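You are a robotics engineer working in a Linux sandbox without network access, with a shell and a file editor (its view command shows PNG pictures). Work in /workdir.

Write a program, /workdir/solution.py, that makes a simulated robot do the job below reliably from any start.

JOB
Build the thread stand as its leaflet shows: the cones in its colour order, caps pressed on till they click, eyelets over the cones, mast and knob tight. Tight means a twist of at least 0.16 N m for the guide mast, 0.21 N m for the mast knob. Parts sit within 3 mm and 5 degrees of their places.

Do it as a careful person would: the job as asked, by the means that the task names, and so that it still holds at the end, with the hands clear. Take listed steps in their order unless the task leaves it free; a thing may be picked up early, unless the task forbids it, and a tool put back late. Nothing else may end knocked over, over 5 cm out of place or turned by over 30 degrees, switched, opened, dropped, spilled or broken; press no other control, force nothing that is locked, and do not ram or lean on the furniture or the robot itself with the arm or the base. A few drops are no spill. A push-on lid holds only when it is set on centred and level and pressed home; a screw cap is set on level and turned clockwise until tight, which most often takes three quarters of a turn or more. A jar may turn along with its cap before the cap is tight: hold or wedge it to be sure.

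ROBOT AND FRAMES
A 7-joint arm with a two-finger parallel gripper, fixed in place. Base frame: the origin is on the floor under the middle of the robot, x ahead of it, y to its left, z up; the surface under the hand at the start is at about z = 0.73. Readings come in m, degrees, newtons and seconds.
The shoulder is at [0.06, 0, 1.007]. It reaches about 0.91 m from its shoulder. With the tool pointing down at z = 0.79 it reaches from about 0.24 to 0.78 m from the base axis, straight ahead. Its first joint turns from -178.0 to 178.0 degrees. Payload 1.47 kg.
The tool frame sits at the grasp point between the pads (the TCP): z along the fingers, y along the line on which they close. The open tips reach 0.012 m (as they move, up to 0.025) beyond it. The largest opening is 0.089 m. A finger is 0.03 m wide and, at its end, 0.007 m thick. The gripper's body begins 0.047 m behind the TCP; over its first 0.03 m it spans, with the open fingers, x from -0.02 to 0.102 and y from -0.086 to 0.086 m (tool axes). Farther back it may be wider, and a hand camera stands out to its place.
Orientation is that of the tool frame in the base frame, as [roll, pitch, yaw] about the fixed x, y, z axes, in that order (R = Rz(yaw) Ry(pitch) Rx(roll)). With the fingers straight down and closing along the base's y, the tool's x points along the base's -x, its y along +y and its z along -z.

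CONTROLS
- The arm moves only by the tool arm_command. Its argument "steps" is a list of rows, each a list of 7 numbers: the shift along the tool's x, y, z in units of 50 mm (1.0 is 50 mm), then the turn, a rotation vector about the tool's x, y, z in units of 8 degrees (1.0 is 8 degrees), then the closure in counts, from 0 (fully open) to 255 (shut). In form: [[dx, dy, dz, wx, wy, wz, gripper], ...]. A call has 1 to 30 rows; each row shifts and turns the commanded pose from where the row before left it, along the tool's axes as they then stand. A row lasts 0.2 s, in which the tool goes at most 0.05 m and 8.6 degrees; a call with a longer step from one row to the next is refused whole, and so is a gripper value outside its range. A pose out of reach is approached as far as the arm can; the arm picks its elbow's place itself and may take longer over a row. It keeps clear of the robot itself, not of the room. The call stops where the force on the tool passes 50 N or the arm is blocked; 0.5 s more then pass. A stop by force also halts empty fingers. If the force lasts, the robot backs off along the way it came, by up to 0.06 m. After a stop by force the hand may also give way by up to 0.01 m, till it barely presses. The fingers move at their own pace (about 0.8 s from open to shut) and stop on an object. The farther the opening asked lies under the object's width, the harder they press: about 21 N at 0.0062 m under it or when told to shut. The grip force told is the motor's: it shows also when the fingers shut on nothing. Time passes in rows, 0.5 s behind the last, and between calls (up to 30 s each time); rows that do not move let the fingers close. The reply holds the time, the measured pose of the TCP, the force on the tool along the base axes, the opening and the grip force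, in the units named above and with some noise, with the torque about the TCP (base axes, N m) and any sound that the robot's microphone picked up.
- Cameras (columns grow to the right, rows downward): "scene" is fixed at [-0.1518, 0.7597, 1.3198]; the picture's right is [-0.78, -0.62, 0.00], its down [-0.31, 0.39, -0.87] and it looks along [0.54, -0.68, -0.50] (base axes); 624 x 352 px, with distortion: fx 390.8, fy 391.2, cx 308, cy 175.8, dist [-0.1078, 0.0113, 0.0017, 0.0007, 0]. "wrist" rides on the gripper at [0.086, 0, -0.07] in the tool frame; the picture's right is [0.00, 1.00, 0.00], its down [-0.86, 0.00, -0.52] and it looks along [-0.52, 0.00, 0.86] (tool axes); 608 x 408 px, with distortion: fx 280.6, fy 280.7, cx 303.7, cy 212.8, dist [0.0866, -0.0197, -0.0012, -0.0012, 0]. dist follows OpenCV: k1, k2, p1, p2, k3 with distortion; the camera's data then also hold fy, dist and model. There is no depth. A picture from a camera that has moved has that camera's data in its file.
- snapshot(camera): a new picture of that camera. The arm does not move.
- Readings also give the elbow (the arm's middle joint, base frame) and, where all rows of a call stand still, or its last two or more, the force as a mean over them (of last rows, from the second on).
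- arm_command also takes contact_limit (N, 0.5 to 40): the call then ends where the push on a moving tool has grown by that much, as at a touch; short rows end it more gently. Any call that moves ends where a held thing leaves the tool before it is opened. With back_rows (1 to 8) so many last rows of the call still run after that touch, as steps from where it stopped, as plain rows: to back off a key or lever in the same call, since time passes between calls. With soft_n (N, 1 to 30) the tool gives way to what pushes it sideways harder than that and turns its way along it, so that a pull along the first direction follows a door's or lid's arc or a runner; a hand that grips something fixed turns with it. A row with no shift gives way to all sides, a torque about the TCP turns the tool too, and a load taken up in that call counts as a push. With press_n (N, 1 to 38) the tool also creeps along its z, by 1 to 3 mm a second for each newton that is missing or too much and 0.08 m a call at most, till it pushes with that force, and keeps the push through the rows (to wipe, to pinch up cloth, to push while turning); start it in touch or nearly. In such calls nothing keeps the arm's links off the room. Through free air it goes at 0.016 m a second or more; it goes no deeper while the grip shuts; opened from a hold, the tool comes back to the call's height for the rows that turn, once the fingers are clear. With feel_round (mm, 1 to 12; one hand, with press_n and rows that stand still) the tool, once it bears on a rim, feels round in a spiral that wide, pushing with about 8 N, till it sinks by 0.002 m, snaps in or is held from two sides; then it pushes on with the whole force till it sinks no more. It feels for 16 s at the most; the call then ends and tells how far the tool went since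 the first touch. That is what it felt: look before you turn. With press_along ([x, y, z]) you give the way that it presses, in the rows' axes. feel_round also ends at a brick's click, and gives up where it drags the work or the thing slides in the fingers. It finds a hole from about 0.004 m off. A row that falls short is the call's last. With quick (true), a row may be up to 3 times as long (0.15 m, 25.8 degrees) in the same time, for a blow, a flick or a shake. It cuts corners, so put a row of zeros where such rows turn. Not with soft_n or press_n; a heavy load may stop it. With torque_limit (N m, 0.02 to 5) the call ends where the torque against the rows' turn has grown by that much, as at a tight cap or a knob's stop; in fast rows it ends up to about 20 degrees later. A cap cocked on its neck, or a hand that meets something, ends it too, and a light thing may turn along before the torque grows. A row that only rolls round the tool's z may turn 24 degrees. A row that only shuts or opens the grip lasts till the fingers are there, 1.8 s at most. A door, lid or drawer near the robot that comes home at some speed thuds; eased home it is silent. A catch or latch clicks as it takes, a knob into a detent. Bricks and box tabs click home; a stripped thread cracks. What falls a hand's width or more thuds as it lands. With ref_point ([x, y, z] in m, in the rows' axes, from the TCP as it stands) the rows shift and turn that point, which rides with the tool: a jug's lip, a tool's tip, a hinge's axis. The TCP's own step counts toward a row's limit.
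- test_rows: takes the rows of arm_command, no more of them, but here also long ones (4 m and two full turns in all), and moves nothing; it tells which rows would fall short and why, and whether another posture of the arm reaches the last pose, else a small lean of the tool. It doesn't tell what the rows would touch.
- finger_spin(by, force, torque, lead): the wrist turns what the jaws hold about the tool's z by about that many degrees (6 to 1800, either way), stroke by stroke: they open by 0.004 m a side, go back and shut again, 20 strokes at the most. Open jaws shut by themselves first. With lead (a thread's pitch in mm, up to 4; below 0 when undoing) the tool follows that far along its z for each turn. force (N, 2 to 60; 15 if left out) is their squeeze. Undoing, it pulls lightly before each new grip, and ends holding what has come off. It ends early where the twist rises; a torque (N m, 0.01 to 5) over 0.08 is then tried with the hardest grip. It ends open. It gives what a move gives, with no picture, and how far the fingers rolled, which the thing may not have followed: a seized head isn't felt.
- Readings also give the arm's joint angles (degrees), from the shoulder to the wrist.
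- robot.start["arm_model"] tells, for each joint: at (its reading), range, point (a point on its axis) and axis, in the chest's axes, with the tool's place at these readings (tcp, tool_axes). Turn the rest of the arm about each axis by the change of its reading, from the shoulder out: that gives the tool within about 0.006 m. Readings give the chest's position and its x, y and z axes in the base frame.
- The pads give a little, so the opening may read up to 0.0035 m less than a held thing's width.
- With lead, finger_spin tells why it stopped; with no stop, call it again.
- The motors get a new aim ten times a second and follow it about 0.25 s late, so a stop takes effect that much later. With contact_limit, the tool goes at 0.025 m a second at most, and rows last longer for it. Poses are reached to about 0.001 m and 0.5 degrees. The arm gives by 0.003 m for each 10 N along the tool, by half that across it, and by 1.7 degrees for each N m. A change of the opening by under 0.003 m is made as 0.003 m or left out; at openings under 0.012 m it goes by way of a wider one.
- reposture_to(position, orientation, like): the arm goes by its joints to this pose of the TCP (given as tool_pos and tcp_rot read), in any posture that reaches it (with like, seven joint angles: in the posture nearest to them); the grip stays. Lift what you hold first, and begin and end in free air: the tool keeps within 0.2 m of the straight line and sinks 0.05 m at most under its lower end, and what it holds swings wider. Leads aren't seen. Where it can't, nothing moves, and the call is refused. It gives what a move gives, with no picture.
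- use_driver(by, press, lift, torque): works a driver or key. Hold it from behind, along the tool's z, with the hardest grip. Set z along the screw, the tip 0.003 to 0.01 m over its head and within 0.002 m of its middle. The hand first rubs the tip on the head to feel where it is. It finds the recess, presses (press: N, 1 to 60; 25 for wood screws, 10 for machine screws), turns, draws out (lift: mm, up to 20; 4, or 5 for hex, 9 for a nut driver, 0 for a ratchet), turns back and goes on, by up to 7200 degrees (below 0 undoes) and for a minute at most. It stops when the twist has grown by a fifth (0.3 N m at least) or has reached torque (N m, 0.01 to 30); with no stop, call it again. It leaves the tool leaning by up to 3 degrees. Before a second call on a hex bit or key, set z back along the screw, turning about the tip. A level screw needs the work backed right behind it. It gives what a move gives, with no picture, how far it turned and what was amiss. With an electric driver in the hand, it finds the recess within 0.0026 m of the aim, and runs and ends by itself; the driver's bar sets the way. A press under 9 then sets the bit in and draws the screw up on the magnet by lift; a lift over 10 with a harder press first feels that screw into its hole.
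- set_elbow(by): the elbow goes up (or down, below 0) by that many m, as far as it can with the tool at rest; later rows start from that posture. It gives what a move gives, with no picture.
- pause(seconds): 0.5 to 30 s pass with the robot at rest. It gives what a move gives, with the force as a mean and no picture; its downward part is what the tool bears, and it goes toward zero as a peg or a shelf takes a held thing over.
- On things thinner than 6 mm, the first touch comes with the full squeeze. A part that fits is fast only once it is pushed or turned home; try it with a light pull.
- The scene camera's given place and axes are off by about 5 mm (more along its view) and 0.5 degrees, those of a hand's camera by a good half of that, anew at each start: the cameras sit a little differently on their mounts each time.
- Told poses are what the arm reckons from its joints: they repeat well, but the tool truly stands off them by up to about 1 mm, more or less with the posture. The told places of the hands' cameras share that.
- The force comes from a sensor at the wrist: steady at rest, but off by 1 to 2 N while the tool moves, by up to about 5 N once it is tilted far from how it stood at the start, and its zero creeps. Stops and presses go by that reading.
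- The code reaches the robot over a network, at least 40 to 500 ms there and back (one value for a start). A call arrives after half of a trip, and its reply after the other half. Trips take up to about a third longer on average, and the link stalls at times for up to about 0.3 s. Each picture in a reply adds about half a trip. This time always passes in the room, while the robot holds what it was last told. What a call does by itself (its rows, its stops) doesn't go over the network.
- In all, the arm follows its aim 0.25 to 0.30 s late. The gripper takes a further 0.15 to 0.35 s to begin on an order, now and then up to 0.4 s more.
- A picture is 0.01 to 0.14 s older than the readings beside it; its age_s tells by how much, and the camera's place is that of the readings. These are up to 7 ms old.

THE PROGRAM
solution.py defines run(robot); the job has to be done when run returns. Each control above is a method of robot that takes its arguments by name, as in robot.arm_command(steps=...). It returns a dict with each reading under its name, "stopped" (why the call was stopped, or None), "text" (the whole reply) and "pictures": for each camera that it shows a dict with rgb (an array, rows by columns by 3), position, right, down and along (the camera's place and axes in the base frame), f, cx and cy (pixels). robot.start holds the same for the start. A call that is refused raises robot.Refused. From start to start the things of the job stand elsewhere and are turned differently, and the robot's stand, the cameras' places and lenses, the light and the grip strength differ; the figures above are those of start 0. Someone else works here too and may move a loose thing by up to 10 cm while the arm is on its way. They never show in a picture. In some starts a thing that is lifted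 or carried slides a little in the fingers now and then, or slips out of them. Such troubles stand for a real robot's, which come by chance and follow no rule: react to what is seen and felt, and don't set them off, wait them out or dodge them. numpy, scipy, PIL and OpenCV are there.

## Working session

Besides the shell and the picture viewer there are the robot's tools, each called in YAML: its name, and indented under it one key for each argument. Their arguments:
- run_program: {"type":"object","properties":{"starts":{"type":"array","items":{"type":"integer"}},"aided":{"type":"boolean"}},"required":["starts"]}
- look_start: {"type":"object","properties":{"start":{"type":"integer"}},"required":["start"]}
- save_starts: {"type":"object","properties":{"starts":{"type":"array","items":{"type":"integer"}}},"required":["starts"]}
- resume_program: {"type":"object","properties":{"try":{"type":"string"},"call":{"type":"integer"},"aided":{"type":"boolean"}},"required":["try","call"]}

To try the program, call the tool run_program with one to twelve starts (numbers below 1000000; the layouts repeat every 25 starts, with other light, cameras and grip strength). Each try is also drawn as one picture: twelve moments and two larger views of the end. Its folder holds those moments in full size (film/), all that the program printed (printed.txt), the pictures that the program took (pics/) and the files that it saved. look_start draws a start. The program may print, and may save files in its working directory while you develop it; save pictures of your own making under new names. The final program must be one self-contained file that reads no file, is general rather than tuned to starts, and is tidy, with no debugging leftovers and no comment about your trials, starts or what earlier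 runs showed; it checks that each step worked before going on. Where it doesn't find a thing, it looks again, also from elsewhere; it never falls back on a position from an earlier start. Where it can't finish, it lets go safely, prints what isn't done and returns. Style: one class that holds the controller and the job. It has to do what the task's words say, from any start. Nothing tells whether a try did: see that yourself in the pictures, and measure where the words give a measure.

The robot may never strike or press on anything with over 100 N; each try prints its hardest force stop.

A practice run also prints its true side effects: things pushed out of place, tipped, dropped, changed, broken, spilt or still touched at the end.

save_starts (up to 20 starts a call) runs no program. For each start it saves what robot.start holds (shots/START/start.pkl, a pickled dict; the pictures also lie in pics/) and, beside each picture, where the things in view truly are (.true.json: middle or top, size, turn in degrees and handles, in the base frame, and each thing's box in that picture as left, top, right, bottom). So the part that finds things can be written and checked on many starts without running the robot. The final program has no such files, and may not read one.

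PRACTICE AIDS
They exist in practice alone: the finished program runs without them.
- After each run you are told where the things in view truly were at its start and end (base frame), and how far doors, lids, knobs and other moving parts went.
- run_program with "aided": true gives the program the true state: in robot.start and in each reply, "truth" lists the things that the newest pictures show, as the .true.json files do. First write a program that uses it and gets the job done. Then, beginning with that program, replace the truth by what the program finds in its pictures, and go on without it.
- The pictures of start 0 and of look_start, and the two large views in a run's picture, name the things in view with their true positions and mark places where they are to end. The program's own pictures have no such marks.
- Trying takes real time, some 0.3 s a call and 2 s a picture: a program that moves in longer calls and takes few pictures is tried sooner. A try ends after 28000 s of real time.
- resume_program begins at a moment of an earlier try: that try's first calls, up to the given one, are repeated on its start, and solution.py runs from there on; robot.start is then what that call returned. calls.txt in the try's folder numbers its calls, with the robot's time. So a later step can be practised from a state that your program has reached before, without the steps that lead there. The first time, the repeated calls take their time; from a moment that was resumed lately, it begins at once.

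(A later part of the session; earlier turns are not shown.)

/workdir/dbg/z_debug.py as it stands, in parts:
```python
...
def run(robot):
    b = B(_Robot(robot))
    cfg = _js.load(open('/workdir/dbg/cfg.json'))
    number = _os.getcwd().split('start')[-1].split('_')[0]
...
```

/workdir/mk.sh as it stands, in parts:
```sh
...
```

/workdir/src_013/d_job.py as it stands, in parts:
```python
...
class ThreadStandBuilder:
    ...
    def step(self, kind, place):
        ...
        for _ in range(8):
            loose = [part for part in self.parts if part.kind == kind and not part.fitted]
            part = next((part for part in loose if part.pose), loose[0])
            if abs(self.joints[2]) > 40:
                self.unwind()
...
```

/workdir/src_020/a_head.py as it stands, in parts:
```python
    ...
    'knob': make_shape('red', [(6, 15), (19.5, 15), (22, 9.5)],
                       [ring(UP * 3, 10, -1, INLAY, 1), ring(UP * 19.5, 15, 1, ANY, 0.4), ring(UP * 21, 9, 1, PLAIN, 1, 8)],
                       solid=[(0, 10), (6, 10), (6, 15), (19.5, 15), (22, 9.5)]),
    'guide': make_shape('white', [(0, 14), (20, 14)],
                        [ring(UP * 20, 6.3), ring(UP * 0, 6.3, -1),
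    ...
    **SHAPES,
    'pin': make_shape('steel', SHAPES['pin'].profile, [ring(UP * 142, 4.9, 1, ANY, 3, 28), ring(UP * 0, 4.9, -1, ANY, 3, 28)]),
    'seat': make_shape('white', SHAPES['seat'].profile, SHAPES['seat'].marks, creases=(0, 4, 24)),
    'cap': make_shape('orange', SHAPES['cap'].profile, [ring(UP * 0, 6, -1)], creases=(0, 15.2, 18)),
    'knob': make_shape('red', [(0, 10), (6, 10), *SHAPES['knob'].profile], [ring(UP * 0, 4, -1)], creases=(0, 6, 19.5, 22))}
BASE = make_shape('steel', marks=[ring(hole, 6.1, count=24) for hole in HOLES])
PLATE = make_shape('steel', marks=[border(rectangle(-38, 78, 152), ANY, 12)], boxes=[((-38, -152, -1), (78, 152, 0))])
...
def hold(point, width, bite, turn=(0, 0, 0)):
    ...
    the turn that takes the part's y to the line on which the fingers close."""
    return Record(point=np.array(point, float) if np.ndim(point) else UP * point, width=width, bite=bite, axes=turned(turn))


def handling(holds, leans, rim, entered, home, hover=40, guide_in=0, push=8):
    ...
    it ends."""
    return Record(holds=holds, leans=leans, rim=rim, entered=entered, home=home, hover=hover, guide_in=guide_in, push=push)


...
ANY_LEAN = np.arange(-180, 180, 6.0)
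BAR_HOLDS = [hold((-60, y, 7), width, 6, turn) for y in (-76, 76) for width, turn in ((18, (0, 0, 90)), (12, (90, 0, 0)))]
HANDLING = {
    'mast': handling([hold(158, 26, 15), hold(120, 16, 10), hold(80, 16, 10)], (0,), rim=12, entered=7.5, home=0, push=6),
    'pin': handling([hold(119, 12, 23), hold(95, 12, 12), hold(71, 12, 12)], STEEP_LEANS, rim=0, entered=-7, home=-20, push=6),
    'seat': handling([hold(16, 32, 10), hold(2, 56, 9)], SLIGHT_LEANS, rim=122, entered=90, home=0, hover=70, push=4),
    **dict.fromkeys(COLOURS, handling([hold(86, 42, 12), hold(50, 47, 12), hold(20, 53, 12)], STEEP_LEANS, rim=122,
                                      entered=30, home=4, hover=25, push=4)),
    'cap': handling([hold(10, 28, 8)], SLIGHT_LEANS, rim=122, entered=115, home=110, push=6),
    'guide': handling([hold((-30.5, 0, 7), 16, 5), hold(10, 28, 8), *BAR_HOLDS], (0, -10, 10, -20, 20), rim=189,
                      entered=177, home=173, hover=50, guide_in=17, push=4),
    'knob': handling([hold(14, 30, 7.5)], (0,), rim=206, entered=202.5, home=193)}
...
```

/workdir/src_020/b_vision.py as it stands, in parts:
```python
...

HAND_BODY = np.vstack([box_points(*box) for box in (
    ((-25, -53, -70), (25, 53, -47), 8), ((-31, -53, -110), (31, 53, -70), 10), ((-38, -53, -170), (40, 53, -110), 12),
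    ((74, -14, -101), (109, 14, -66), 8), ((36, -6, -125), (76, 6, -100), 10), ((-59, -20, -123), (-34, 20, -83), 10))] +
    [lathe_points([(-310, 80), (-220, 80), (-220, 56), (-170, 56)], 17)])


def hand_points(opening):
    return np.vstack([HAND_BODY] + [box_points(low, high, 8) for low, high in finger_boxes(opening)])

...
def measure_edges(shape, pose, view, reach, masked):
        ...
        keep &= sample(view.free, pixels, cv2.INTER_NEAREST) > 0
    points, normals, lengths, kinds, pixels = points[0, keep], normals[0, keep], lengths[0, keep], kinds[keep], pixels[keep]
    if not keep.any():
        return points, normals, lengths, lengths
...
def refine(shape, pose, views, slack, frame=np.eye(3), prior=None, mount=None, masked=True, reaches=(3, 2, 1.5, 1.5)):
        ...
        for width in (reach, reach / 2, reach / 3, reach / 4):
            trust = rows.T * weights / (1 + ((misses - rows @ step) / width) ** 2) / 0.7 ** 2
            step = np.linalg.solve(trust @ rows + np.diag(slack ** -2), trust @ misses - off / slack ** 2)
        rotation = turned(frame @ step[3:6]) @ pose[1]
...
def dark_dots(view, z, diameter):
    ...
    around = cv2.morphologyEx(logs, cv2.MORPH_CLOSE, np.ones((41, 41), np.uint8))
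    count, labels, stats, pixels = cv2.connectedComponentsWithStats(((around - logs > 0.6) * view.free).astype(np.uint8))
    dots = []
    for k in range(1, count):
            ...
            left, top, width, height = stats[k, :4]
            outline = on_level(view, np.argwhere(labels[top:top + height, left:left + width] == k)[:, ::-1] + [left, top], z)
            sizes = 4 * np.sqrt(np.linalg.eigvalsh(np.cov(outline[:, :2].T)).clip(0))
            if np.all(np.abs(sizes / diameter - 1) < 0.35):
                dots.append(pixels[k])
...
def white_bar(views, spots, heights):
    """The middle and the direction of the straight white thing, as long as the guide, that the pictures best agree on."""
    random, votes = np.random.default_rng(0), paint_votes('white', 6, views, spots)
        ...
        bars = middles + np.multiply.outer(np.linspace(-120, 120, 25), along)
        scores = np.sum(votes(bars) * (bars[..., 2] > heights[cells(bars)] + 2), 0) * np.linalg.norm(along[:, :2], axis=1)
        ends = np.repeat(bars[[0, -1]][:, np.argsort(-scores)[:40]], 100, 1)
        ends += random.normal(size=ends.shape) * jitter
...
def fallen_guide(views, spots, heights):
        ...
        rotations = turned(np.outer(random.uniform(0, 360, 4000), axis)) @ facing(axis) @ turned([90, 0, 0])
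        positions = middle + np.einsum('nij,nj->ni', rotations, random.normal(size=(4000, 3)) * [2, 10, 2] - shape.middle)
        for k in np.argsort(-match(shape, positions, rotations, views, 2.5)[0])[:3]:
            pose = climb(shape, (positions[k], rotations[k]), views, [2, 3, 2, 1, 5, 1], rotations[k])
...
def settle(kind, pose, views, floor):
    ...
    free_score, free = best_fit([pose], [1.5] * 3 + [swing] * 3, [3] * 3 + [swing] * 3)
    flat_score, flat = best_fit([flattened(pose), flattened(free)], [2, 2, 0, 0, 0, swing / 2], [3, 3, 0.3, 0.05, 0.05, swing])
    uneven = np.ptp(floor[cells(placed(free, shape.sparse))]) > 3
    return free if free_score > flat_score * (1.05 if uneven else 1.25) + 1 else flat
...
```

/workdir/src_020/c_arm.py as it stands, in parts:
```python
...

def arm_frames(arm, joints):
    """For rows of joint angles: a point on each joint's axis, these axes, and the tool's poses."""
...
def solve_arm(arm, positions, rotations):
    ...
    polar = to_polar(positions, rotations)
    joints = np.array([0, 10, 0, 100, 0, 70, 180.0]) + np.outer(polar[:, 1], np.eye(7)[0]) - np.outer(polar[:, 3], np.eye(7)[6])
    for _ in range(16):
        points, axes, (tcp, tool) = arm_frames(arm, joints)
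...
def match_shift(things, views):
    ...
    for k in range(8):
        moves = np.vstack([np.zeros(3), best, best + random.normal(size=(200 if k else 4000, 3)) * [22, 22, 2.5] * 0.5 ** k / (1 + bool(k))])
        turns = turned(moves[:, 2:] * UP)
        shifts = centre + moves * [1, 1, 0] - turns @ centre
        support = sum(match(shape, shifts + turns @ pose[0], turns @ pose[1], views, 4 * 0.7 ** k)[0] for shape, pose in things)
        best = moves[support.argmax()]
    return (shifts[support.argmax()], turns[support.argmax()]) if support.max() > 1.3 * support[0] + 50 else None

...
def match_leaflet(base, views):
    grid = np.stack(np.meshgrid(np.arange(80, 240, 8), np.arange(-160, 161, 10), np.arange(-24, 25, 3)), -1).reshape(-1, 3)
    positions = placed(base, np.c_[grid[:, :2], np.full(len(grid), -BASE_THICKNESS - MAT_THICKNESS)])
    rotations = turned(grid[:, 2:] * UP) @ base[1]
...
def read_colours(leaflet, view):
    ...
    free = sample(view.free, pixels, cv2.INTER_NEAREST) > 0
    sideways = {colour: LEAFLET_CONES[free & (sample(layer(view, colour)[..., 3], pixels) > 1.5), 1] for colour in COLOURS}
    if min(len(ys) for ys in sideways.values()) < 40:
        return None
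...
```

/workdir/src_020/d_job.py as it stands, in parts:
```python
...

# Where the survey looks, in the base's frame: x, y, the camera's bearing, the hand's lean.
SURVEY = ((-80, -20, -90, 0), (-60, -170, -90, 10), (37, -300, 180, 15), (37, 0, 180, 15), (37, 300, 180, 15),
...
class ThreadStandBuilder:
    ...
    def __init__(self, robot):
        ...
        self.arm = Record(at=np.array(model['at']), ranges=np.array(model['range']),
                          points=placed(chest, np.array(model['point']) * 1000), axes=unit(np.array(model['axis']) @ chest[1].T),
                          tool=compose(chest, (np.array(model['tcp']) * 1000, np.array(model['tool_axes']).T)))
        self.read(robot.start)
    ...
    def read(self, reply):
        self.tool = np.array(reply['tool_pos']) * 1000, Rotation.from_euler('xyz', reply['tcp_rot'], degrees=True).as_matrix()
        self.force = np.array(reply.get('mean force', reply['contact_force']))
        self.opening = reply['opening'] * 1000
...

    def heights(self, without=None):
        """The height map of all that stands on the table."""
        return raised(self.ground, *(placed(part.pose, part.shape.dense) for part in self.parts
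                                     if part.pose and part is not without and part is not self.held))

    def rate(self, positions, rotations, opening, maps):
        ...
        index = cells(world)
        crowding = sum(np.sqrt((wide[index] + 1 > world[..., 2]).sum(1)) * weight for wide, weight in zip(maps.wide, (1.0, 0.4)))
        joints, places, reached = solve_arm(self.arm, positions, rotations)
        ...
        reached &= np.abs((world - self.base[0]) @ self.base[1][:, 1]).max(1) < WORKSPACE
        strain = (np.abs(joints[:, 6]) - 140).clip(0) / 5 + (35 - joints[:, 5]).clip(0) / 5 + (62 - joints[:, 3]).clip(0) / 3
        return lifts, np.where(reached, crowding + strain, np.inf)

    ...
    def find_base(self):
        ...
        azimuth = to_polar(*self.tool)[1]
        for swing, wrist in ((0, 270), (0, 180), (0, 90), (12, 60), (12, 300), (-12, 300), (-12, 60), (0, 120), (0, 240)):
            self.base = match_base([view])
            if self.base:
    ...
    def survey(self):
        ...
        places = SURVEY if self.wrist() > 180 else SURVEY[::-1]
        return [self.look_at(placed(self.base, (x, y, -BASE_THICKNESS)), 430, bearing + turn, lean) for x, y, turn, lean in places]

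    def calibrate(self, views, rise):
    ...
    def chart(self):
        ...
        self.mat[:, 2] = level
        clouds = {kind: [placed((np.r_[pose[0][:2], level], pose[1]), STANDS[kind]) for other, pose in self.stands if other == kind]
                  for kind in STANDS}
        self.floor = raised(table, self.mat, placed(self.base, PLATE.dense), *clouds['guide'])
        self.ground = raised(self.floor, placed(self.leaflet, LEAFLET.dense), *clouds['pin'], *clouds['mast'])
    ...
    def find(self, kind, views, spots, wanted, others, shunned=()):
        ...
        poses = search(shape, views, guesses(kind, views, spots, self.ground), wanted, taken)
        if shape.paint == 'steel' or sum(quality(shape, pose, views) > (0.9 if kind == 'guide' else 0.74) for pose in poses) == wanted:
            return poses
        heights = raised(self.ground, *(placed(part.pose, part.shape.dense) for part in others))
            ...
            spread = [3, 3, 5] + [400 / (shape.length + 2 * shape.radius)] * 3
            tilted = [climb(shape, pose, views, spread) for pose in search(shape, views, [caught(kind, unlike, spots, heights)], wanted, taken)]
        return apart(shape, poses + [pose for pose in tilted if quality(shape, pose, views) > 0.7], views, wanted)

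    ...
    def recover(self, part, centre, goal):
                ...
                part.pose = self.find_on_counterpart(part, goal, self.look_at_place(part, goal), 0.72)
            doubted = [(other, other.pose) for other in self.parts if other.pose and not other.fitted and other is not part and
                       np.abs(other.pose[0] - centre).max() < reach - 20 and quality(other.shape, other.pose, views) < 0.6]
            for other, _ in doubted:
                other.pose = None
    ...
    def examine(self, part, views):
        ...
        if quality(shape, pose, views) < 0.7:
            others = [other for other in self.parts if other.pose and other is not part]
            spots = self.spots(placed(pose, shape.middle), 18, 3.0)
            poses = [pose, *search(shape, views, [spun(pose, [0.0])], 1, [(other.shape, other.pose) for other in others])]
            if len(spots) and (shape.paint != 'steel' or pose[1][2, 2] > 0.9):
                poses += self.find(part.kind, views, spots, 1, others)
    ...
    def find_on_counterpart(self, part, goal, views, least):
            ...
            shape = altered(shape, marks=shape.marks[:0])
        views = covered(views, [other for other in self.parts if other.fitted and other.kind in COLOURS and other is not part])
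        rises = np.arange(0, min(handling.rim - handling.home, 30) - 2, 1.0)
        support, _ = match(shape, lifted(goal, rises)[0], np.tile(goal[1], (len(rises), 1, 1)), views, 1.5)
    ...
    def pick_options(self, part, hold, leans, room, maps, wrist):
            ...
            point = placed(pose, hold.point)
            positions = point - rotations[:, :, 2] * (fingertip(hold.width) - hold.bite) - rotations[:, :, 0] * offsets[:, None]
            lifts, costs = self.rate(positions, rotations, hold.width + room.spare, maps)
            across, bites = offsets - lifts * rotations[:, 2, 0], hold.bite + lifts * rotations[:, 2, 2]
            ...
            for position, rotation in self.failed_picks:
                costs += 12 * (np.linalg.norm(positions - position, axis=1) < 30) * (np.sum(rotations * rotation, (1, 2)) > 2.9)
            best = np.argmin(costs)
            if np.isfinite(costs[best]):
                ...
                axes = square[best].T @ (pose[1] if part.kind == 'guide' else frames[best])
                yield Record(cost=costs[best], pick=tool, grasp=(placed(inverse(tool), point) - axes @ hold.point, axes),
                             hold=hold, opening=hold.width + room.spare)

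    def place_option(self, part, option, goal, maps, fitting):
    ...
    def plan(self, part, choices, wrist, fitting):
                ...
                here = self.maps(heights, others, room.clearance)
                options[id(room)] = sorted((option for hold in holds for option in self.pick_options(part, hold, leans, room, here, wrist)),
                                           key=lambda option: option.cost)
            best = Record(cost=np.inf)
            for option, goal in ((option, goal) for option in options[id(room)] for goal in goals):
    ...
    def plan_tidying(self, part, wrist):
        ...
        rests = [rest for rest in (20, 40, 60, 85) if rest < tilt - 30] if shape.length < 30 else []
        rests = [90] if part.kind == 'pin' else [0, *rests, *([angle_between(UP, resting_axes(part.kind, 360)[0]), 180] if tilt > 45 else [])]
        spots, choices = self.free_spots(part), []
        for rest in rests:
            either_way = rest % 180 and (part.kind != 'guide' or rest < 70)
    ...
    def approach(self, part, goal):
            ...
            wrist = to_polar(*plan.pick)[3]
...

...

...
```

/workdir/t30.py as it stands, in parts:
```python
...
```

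```bash
cd /workdir && cat dbg/lib.py && cat > /tmp/p1.py <<'E'
import sys; sys.path.insert(0,'/workdir/dbg')
from lib import F
f=F('/workdir/src/a_head.py')
f.rep("""                       [ring(UP * 3, 10, -1, INLAY, 1), ring(UP * 19.5, 15, 1, ANY, 0.4), ring(UP * 21, 9, 1, PLAIN, 1, 8)],
""","""                       [ring(UP * 3, 10, -1, INLAY, 1), ring(UP * 19.5, 15, 1, ANY, 0.4),
                        ring(UP * 21, 9, 1, PLAIN, 1, 8)],
""")
f.rep("""    'pin': make_shape('steel', SHAPES['pin'].profile, [ring(UP * 142, 4.9, 1, ANY, 3, 28), ring(UP * 0, 4.9, -1, ANY, 3, 28)]),
""","""    'pin': make_shape('steel', SHAPES['pin'].profile,
                      [ring(UP * 142, 4.9, 1, ANY, 3, 28), ring(UP * 0, 4.9, -1, ANY, 3, 28)]),
""")
f.rep("""[ring(UP * 0, 4, -1)], creases=(0, 6, 19.5, 22))}""","""[ring(UP * 0, 4, -1)],
                       creases=(0, 6, 19.5, 22))}""")
f.rep("""    return Record(point=np.array(point, float) if np.ndim(point) else UP * point, width=width, bite=bite, axes=turned(turn))
""","""    point = np.array(point, float) if np.ndim(point) else UP * point
    return Record(point=point, width=width, bite=bite, axes=turned(turn))
""")
f.rep("""home=home, hover=hover, guide_in=guide_in, push=push)""","""home=home, hover=hover, guide_in=guide_in,
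                  push=push)""")
f.rep("""for y in (-76, 76) for width, turn in""","""for y in (-76, 76)
             for width, turn in""")
f.rep("""    'mast': handling([hold(158, 26, 15), hold(120, 16, 10), hold(80, 16, 10)], (0,), rim=12, entered=7.5, home=0, push=6),
    'pin': handling([hold(119, 12, 23), hold(95, 12, 12), hold(71, 12, 12)], STEEP_LEANS, rim=0, entered=-7, home=-20, push=6),
    'seat': handling([hold(16, 32, 10), hold(2, 56, 9)], SLIGHT_LEANS, rim=122, entered=90, home=0, hover=70, push=4),
    **dict.fromkeys(COLOURS, handling([hold(86, 42, 12), hold(50, 47, 12), hold(20, 53, 12)], STEEP_LEANS, rim=122,
                                      entered=30, home=4, hover=25, push=4)),
""","""    'mast': handling([hold(158, 26, 15), hold(120, 16, 10), hold(80, 16, 10)], (0,),
                     rim=12, entered=7.5, home=0, push=6),
    'pin': handling([hold(119, 12, 23), hold(95, 12, 12), hold(71, 12, 12)], STEEP_LEANS,
                    rim=0, entered=-7, home=-20, push=6),
    'seat': handling([hold(16, 32, 10), hold(2, 56, 9)], SLIGHT_LEANS, rim=122, entered=90, home=0, hover=70, push=4),
    **dict.fromkeys(COLOURS, handling([hold(86, 42, 12), hold(50, 47, 12), hold(20, 53, 12)], STEEP_LEANS,
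                                      rim=122, entered=30, home=4, hover=25, push=4)),
""")
f.rep("""(0, -10, 10, -20, 20), rim=189,
                      entered=177,""","""(0, -10, 10, -20, 20),
                      rim=189, entered=177,""")
f.save()

f=F('/workdir/src/b_vision.py')
f.between("HAND_BODY = np.vstack(","def hand_points","""HAND_BODY = np.vstack([
    box_points((-25, -53, -70), (25, 53, -47), 8), box_points((-31, -53, -110), (31, 53, -70), 10),
    box_points((-38, -53, -170), (40, 53, -110), 12), box_points((74, -14, -101), (109, 14, -66), 8),
    box_points((36, -6, -125), (76, 6, -100), 10), box_points((-59, -20, -123), (-34, 20, -83), 10),
    lathe_points([(-310, 80), (-220, 80), (-220, 56), (-170, 56)], 17)])


""")
f.rep("""    points, normals, lengths, kinds, pixels = points[0, keep], normals[0, keep], lengths[0, keep], kinds[keep], pixels[keep]
""","""    points, normals, lengths, kinds = points[0, keep], normals[0, keep], lengths[0, keep], kinds[keep]
""")
f.rep("""    count, labels, stats, pixels = cv2.connectedComponentsWithStats(((around - logs > 0.6) * view.free).astype(np.uint8))
""","""    dark = ((around - logs > 0.6) * view.free).astype(np.uint8)
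    count, labels, stats, pixels = cv2.connectedComponentsWithStats(dark)
""")
f.rep("""            outline = on_level(view, np.argwhere(labels[top:top + height, left:left + width] == k)[:, ::-1] + [left, top], z)
            sizes = 4 * np.sqrt(np.linalg.eigvalsh(np.cov(outline[:, :2].T)).clip(0))
""","""            patch = np.argwhere(labels[top:top + height, left:left + width] == k)[:, ::-1] + [left, top]
            sizes = 4 * np.sqrt(np.linalg.eigvalsh(np.cov(on_level(view, patch, z)[:, :2].T)).clip(0))
""")
f.rep('''"""The middle and the direction of the straight white thing, as long as the guide, that the pictures best agree on."""''',
      '''"""The middle and the direction of the white bar, as long as the guide, that the pictures best agree on."""''')
f.rep("""        scores = np.sum(votes(bars) * (bars[..., 2] > heights[cells(bars)] + 2), 0) * np.linalg.norm(along[:, :2], axis=1)
""","""        clear = bars[..., 2] > heights[cells(bars)] + 2
        scores = np.sum(votes(bars) * clear, 0) * np.linalg.norm(along[:, :2], axis=1)
""")
f.rep("""        positions = middle + np.einsum('nij,nj->ni', rotations, random.normal(size=(4000, 3)) * [2, 10, 2] - shape.middle)
""","""        offsets = random.normal(size=(4000, 3)) * [2, 10, 2] - shape.middle
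        positions = middle + np.einsum('nij,nj->ni', rotations, offsets)
""")
f.rep("""[2, 2, 0, 0, 0, swing / 2], [3, 3, 0.3, 0.05, 0.05, swing])""","""[2, 2, 0, 0, 0, swing / 2],
                                [3, 3, 0.3, 0.05, 0.05, swing])""")
f.save()

f=F('/workdir/src/c_arm.py')
f.rep("""    joints = np.array([0, 10, 0, 100, 0, 70, 180.0]) + np.outer(polar[:, 1], np.eye(7)[0]) - np.outer(polar[:, 3], np.eye(7)[6])
""","""    joints = np.tile([0, 10, 0, 100, 0, 70, 0.0], (len(polar), 1))
    joints[:, 0], joints[:, 6] = polar[:, 1], 180 - polar[:, 3]
""")
f.rep("""        moves = np.vstack([np.zeros(3), best, best + random.normal(size=(200 if k else 4000, 3)) * [22, 22, 2.5] * 0.5 ** k / (1 + bool(k))])
""","""        count, spread = (200, 0.5 ** (k + 1)) if k else (4000, 1.0)
        moves = np.vstack([np.zeros(3), best, best + random.normal(size=(count, 3)) * [22, 22, 2.5] * spread])
""")
f.rep("""        support = sum(match(shape, shifts + turns @ pose[0], turns @ pose[1], views, 4 * 0.7 ** k)[0] for shape, pose in things)
""","""        support = sum(match(shape, shifts + turns @ pose[0], turns @ pose[1], views, 4 * 0.7 ** k)[0]
                      for shape, pose in things)
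""")
f.rep("""    grid = np.stack(np.meshgrid(np.arange(80, 240, 8), np.arange(-160, 161, 10), np.arange(-24, 25, 3)), -1).reshape(-1, 3)
""","""    grid = np.stack(np.meshgrid(range(80, 240, 8), range(-160, 161, 10), range(-24, 25, 3)), -1).reshape(-1, 3)
""")
f.rep("""> 1.5), 1] for colour in COLOURS}""","""> 1.5), 1]
                for colour in COLOURS}""")
f.rep("""def arm_frames(arm, joints):""",'''def wrist_of(positions, rotations):
    return to_polar(positions, rotations)[..., 3]


def arm_frames(arm, joints):''')
f.save()

f=F('/workdir/src/d_job.py')
f.rep("""                          points=placed(chest, np.array(model['point']) * 1000), axes=unit(""","""                          points=placed(chest, np.array(model['point']) * 1000),
                          axes=unit(""")
f.rep("""        self.tool = np.array(reply['tool_pos']) * 1000, Rotation.from_euler('xyz', reply['tcp_rot'], degrees=True).as_matrix()
""","""        rotation = Rotation.from_euler('xyz', reply['tcp_rot'], degrees=True).as_matrix()
        self.tool = np.array(reply['tool_pos']) * 1000, rotation
""")
f.rep(""" * weight for wide, weight in zip(maps.wide, (1.0, 0.4)))""",""" * weight
                       for wide, weight in zip(maps.wide, (1.0, 0.4)))""")
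f.rep("""        strain = (np.abs(joints[:, 6]) - 140).clip(0) / 5 + (35 - joints[:, 5]).clip(0) / 5 + (62 - joints[:, 3]).clip(0) / 3
""","""        strain = ((np.abs(joints[:, 6]) - 140).clip(0) / 5 + (35 - joints[:, 5]).clip(0) / 5 +
                  (62 - joints[:, 3]).clip(0) / 3)
""")
f.rep("""        for swing, wrist in ((0, 270), (0, 180), (0, 90), (12, 60), (12, 300), (-12, 300), (-12, 60), (0, 120), (0, 240)):
""","""        for swing, wrist in GLANCES:
""")
f.rep("""# Where the survey looks,""","""# Where the base is looked for: the arm's swing from where it starts, and the camera's bearing against the arm.
GLANCES = ((0, 270), (0, 180), (0, 90), (12, 60), (12, 300), (-12, 300), (-12, 60), (0, 120), (0, 240))
# Where the survey looks,""")
f.rep("""bearing + turn, lean) for x, y, turn, lean in places]""","""bearing + turn, lean)
                for x, y, turn, lean in places]""")
f.rep("""        clouds = {kind: [placed((np.r_[pose[0][:2], level], pose[1]), STANDS[kind]) for other, pose in self.stands if other == kind]
                  for kind in STANDS}
""","""        clouds = {kind: [] for kind in STANDS}
        for kind, pose in self.stands:
            clouds[kind].append(placed((np.r_[pose[0][:2], level], pose[1]), STANDS[kind]))
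""")
f.rep("""        if shape.paint == 'steel' or sum(quality(shape, pose, views) > (0.9 if kind == 'guide' else 0.74) for pose in poses) == wanted:
""","""        sure = 0.9 if kind == 'guide' else 0.74
        if shape.paint == 'steel' or sum(quality(shape, pose, views) > sure for pose in poses) == wanted:
""")
f.rep("""            tilted = [climb(shape, pose, views, spread) for pose in search(shape, views, [caught(kind, unlike, spots, heights)], wanted, taken)]
""","""            rough = search(shape, views, [caught(kind, unlike, spots, heights)], wanted, taken)
            tilted = [climb(shape, pose, views, spread) for pose in rough]
""")
f.rep("""            doubted = [(other, other.pose) for other in self.parts if other.pose and not other.fitted and other is not part and
                       np.abs(other.pose[0] - centre).max() < reach - 20 and quality(other.shape, other.pose, views) < 0.6]
""","""            doubted = [(other, other.pose) for other in self.others(part)
                       if not other.fitted and np.abs(other.pose[0] - centre).max() < reach - 20 and
                       quality(other.shape, other.pose, views) < 0.6]
""")
f.rep("""            others = [other for other in self.parts if other.pose and other is not part]
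            spots = self.spots(placed(pose, shape.middle), 18, 3.0)
            poses = [pose, *search(shape, views, [spun(pose, [0.0])], 1, [(other.shape, other.pose) for other in others])]
""","""            others, spots = self.others(part), self.spots(placed(pose, shape.middle), 18, 3.0)
            taken = [(other.shape, other.pose) for other in others]
            poses = [pose, *search(shape, views, [spun(pose, [0.0])], 1, taken)]
""")
f.rep("""        views = covered(views, [other for other in self.parts if other.fitted and other.kind in COLOURS and other is not part])
""","""        views = covered(views, [other for other in self.others(part) if other.fitted and other.kind in COLOURS])
""")
f.rep('''    def heights(self, without=None):
        """The height map of all that stands on the table."""
        return raised(self.ground, *(placed(part.pose, part.shape.dense) for part in self.parts
                                     if part.pose and part is not without and part is not self.held))
''','''    def others(self, part=None):
        """The parts whose poses are known, but for this one and the one in the hand."""
        return [other for other in self.parts if other.pose and other is not part and other is not self.held]

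    def heights(self, without=None):
        """The height map of all that stands on the table."""
        return raised(self.ground, *(placed(part.pose, part.shape.dense) for part in self.others(without)))
''')
f.rep("""            positions = point - rotations[:, :, 2] * (fingertip(hold.width) - hold.bite) - rotations[:, :, 0] * offsets[:, None]
""","""            positions = (point - rotations[:, :, 2] * (fingertip(hold.width) - hold.bite) -
                         rotations[:, :, 0] * offsets[:, None])
""")
f.rep("""                costs += 12 * (np.linalg.norm(positions - position, axis=1) < 30) * (np.sum(rotations * rotation, (1, 2)) > 2.9)
""","""                alike = np.sum(rotations * rotation, (1, 2)) > 2.9
                costs += 12 * alike * (np.linalg.norm(positions - position, axis=1) < 30)
""")
f.rep("""                yield Record(cost=costs[best], pick=tool, grasp=(placed(inverse(tool), point) - axes @ hold.point, axes),
                             hold=hold, opening=hold.width + room.spare)
""","""                grasp = placed(inverse(tool), point) - axes @ hold.point, axes
                yield Record(cost=costs[best], pick=tool, grasp=grasp, hold=hold, opening=hold.width + room.spare)
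""")
f.rep("""                options[id(room)] = sorted((option for hold in holds for option in self.pick_options(part, hold, leans, room, here, wrist)),
                                           key=lambda option: option.cost)
""","""                found = [option for hold in holds for option in self.pick_options(part, hold, leans, room, here, wrist)]
                options[id(room)] = sorted(found, key=lambda option: option.cost)
""")
f.rep("""        rests = [90] if part.kind == 'pin' else [0, *rests, *([angle_between(UP, resting_axes(part.kind, 360)[0]), 180] if tilt > 45 else [])]
""","""        if tilt > 45:
            rests += [angle_between(UP, resting_axes(part.kind, 360)[0]), 180]
""")
f.rep("""        for rest in rests:
            either_way""","""        for rest in [90] if part.kind == 'pin' else [0, *rests]:
            either_way""")
f.rep("""            side = min((side for side in (wrist - 80, wrist + 80) if 55 < side < 305), key=lambda side: abs(side - self.wrist()))
""","""            sides = [side for side in (wrist - 80, wrist + 80) if 55 < side < 305]
            side = min(sides, key=lambda side: abs(side - self.wrist()))
""")
f.rep("""            return 0.4 * match(part.shape, positions, rotations, [view], 1.0)[0].clip(0) * (part.kind in ('cap', 'knob'))
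""","""            weight = 0.4 if part.kind in ('cap', 'knob') else 0.0
            return weight * match(part.shape, positions, rotations, [view], 1.0)[0].clip(0)
""")
f.rep("""        others = np.random.default_rng(0).normal(size=(9000, 4)) * np.repeat([[2, 0, 2, 2], [6, 0, 18, 7], [6, 0, 18, 1]], 3000, 0)
""","""        spreads = np.repeat([[2, 0, 2, 2], [6, 0, 18, 7], [6, 0, 18, 1]], 3000, 0)
        others = np.random.default_rng(0).normal(size=spreads.shape) * spreads
""")
f.rep("""        shape, foot, sway = {'seat': (SHAPES['pin'], -20, 0.3), 'cap': (PIN_END, -20, 0.3)}.get(part.kind, (SHAPES['mast'], 0, 0.05))
""","""        shape = {'seat': SHAPES['pin'], 'cap': PIN_END}.get(part.kind, SHAPES['mast'])
        foot, sway = (HANDLING['mast'].home, 0.05) if shape is SHAPES['mast'] else (HANDLING['pin'].home, 0.3)
""")
f.rep("""seen, [0.6, 0.6, 0.2, sway, sway, 0.01],
                      reaches=""","""seen,
                      [0.6, 0.6, 0.2, sway, sway, 0.01], reaches=""")
f.rep("""            self.shift(np.r_[(target - self.foot()[:2]) / 2, handling.rim - 3 - self.foot()[2]], 2, contact_limit=handling.push)
""","""            way = np.r_[(target - self.foot()[:2]) / 2, handling.rim - 3 - self.foot()[2]]
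            self.shift(way, 2, contact_limit=handling.push)
""")
f.rep("""        off = part.pose[0] - goal[0]
        begun = np.linalg.norm(off[:2]) < 3 and off[2] < part.handling.rim - part.handling.home and part.pose[1][2, 2] > 0.99
""","""        off, way_on = part.pose[0] - goal[0], part.handling.rim - part.handling.home
        begun = np.linalg.norm(off[:2]) < 3 and off[2] < way_on and part.pose[1][2, 2] > 0.99
""")
f.rep("""        return min((part for part in self.parts if part.kind == kind and not part.fitted), key=lambda part: not part.pose)
""","""        loose = [part for part in self.parts if part.kind == kind and not part.fitted]
        return min(loose, key=lambda part: not part.pose)
""")
import re
f.s=re.sub(r"to_polar\(([^()]*)\)\[(?::, )?3\]", r"wrist_of(\1)", f.s)
f.save()
E
python3 /tmp/p1.py; awk 'length>120 {print FILENAME":"FNR": "$0}' src/*.py | cut -c1-220; grep -n wrist_of src/*.py | cut -c1-170
```

```text
class F:
    def __init__(s, p): s.p = p; s.s = open(p).read()
    def rep(s, a, b):
        assert s.s.count(a) == 1, (s.s.count(a), a)
        s.s = s.s.replace(a, b)
    def between(s, start, end, new):
        assert s.s.count(start) == 1 and s.s.count(end) == 1, (start, s.s.count(start), end, s.s.count(end))
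        assert s.s.index(start) < s.s.index(end)
        s.s = s.s[:s.s.index(start)] + new + s.s[s.s.index(end):]
    def save(s): open(s.p, 'w').write(s.s)
src/c_arm.py:25:def wrist_of(positions, rotations):
src/d_job.py:87:        return joint + wrapped(wrist_of(*self.tool) - joint)
src/d_job.py:199:        return point, rotations[np.argmin(costs + lifts + np.abs(wrist_of(positions, rotations) - self.wrist()) / 90)]
src/d_job.py:486:                      np.abs(wrist_of(positions, rotations) - wrist) / 60 + abs(lean) / 4)
src/d_job.py:511:        wrist = 325 if fitting and part.kind in TWISTS else wrist_of(*option.pick)
src/d_job.py:512:        costs += np.where(lifts > most_lift, np.inf, lifts / 6) + np.abs(wrist_of(positions, rotations) - wrist) / 60
src/d_job.py:579:            wrist = wrist_of(*plan.pick)
```

```bash
cd /workdir && cat > dbg/cfg.json <<'E'
{"resume": {}, "drops": {"0": {"guide": 1}, "1": {"guide": 1, "knob": 1}, "2": {"guide": 2}, "3": {"mast": 1, "cap": 1}, "4": {"pin": 2, "knob": 1}, "5": {"seat": 2, "guide": 1}, "6": {"cone": 2}, "7": {"cap": 2, "guide": 1}, "8": {"knob": 2}, "9": {"cone": 1, "pin": 1}, "10": {"guide": 1, "seat": 1}, "18": {"mast": 1, "guide": 1}}}
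E
./mk.sh && python3 t56.py && timeout 500 python3 t30.py 019_start27 0,1,2,3,4,5 2>&1 | tail -5; cat t43.py
```

```text
2010 solution.py
unused __init__
# offline recover on saved views: run, views, kind
from t40 import *
def state(run,n):
    b,V0=builder(run); v=loadrun(run,[n])[0]; fx=pickle.load(open(f'runs/{run}/fixed.pk','rb'))
    b.base=v.base; b.floor,b.ground,b.first_views=fx['floor'],fx['ground'],fx['first_views']
    for p,(k,pose,h) in zip(b.parts,sorted(v.parts,key=lambda x:SEARCH_ORDER.index(x[0]))): p.pose=pose; p.fitted=pose is not None and abs(placed(inverse(b.base),pose[0])[0]-30)<31 and abs(placed(inverse(b.base),pose[0])[1])<116
    return b
def show(b,p,V):
    if not p.pose: return print(p.kind,'MISSING')
    mid=placed(p.pose,p.shape.middle); T=[t for v in V for t in v.truth if p.kind in t['name'].split()]
    t=min(T,key=lambda t:np.linalg.norm(np.array(t['centre'])*1000-mid)) if T else None
    print(p.kind,mid.round(),'tilt %.0f q%.2f'%(angle_between(UP,p.pose[1][:,2]),quality(p.shape,p.pose,V)),t and ((mid-np.array(t['centre'])*1000).round(1),t['tilt']))
if __name__=='__main__':
    run=sys.argv[1]; idx=[int(a) for a in sys.argv[2].split(',')]; b=state(run,idx[0]); V=loadrun(run,idx)
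    miss=[p for p in b.parts if not p.pose]; t=time.process_time()
    c=np.mean([on_level(v,v.centre[None],740)[0] for v in V],0)
    b.locate(V,c,170 if len(V)<5 else 620); print('cpu %.1f'%(time.process_time()-t))
    for p in miss: show(b,p,V)
    if len(sys.argv)>3:
        W=loadrun(run,[int(a) for a in sys.argv[3].split(',')]); p=miss[0]; b.examine(p,W); show(b,p,W)
        b.arm=pickle.load(open(sorted(glob.glob(f'runs/{run}/state*'))[0],'rb'))['arm']; b.failed_picks=[]
        pl=b.plan_fitting(p,compose(b.base,(HOLES[0]+UP*p.handling.home,np.eye(3))),180) or b.plan_tidying(p,180)
        print(pl and (pl.fitting,pl.cost,to_polar(*pl.pick).round()))
    sheet([draw(v,[(p.shape,p.pose) for p in miss if p.pose],1) for v in V],2,'v/a.png')
```

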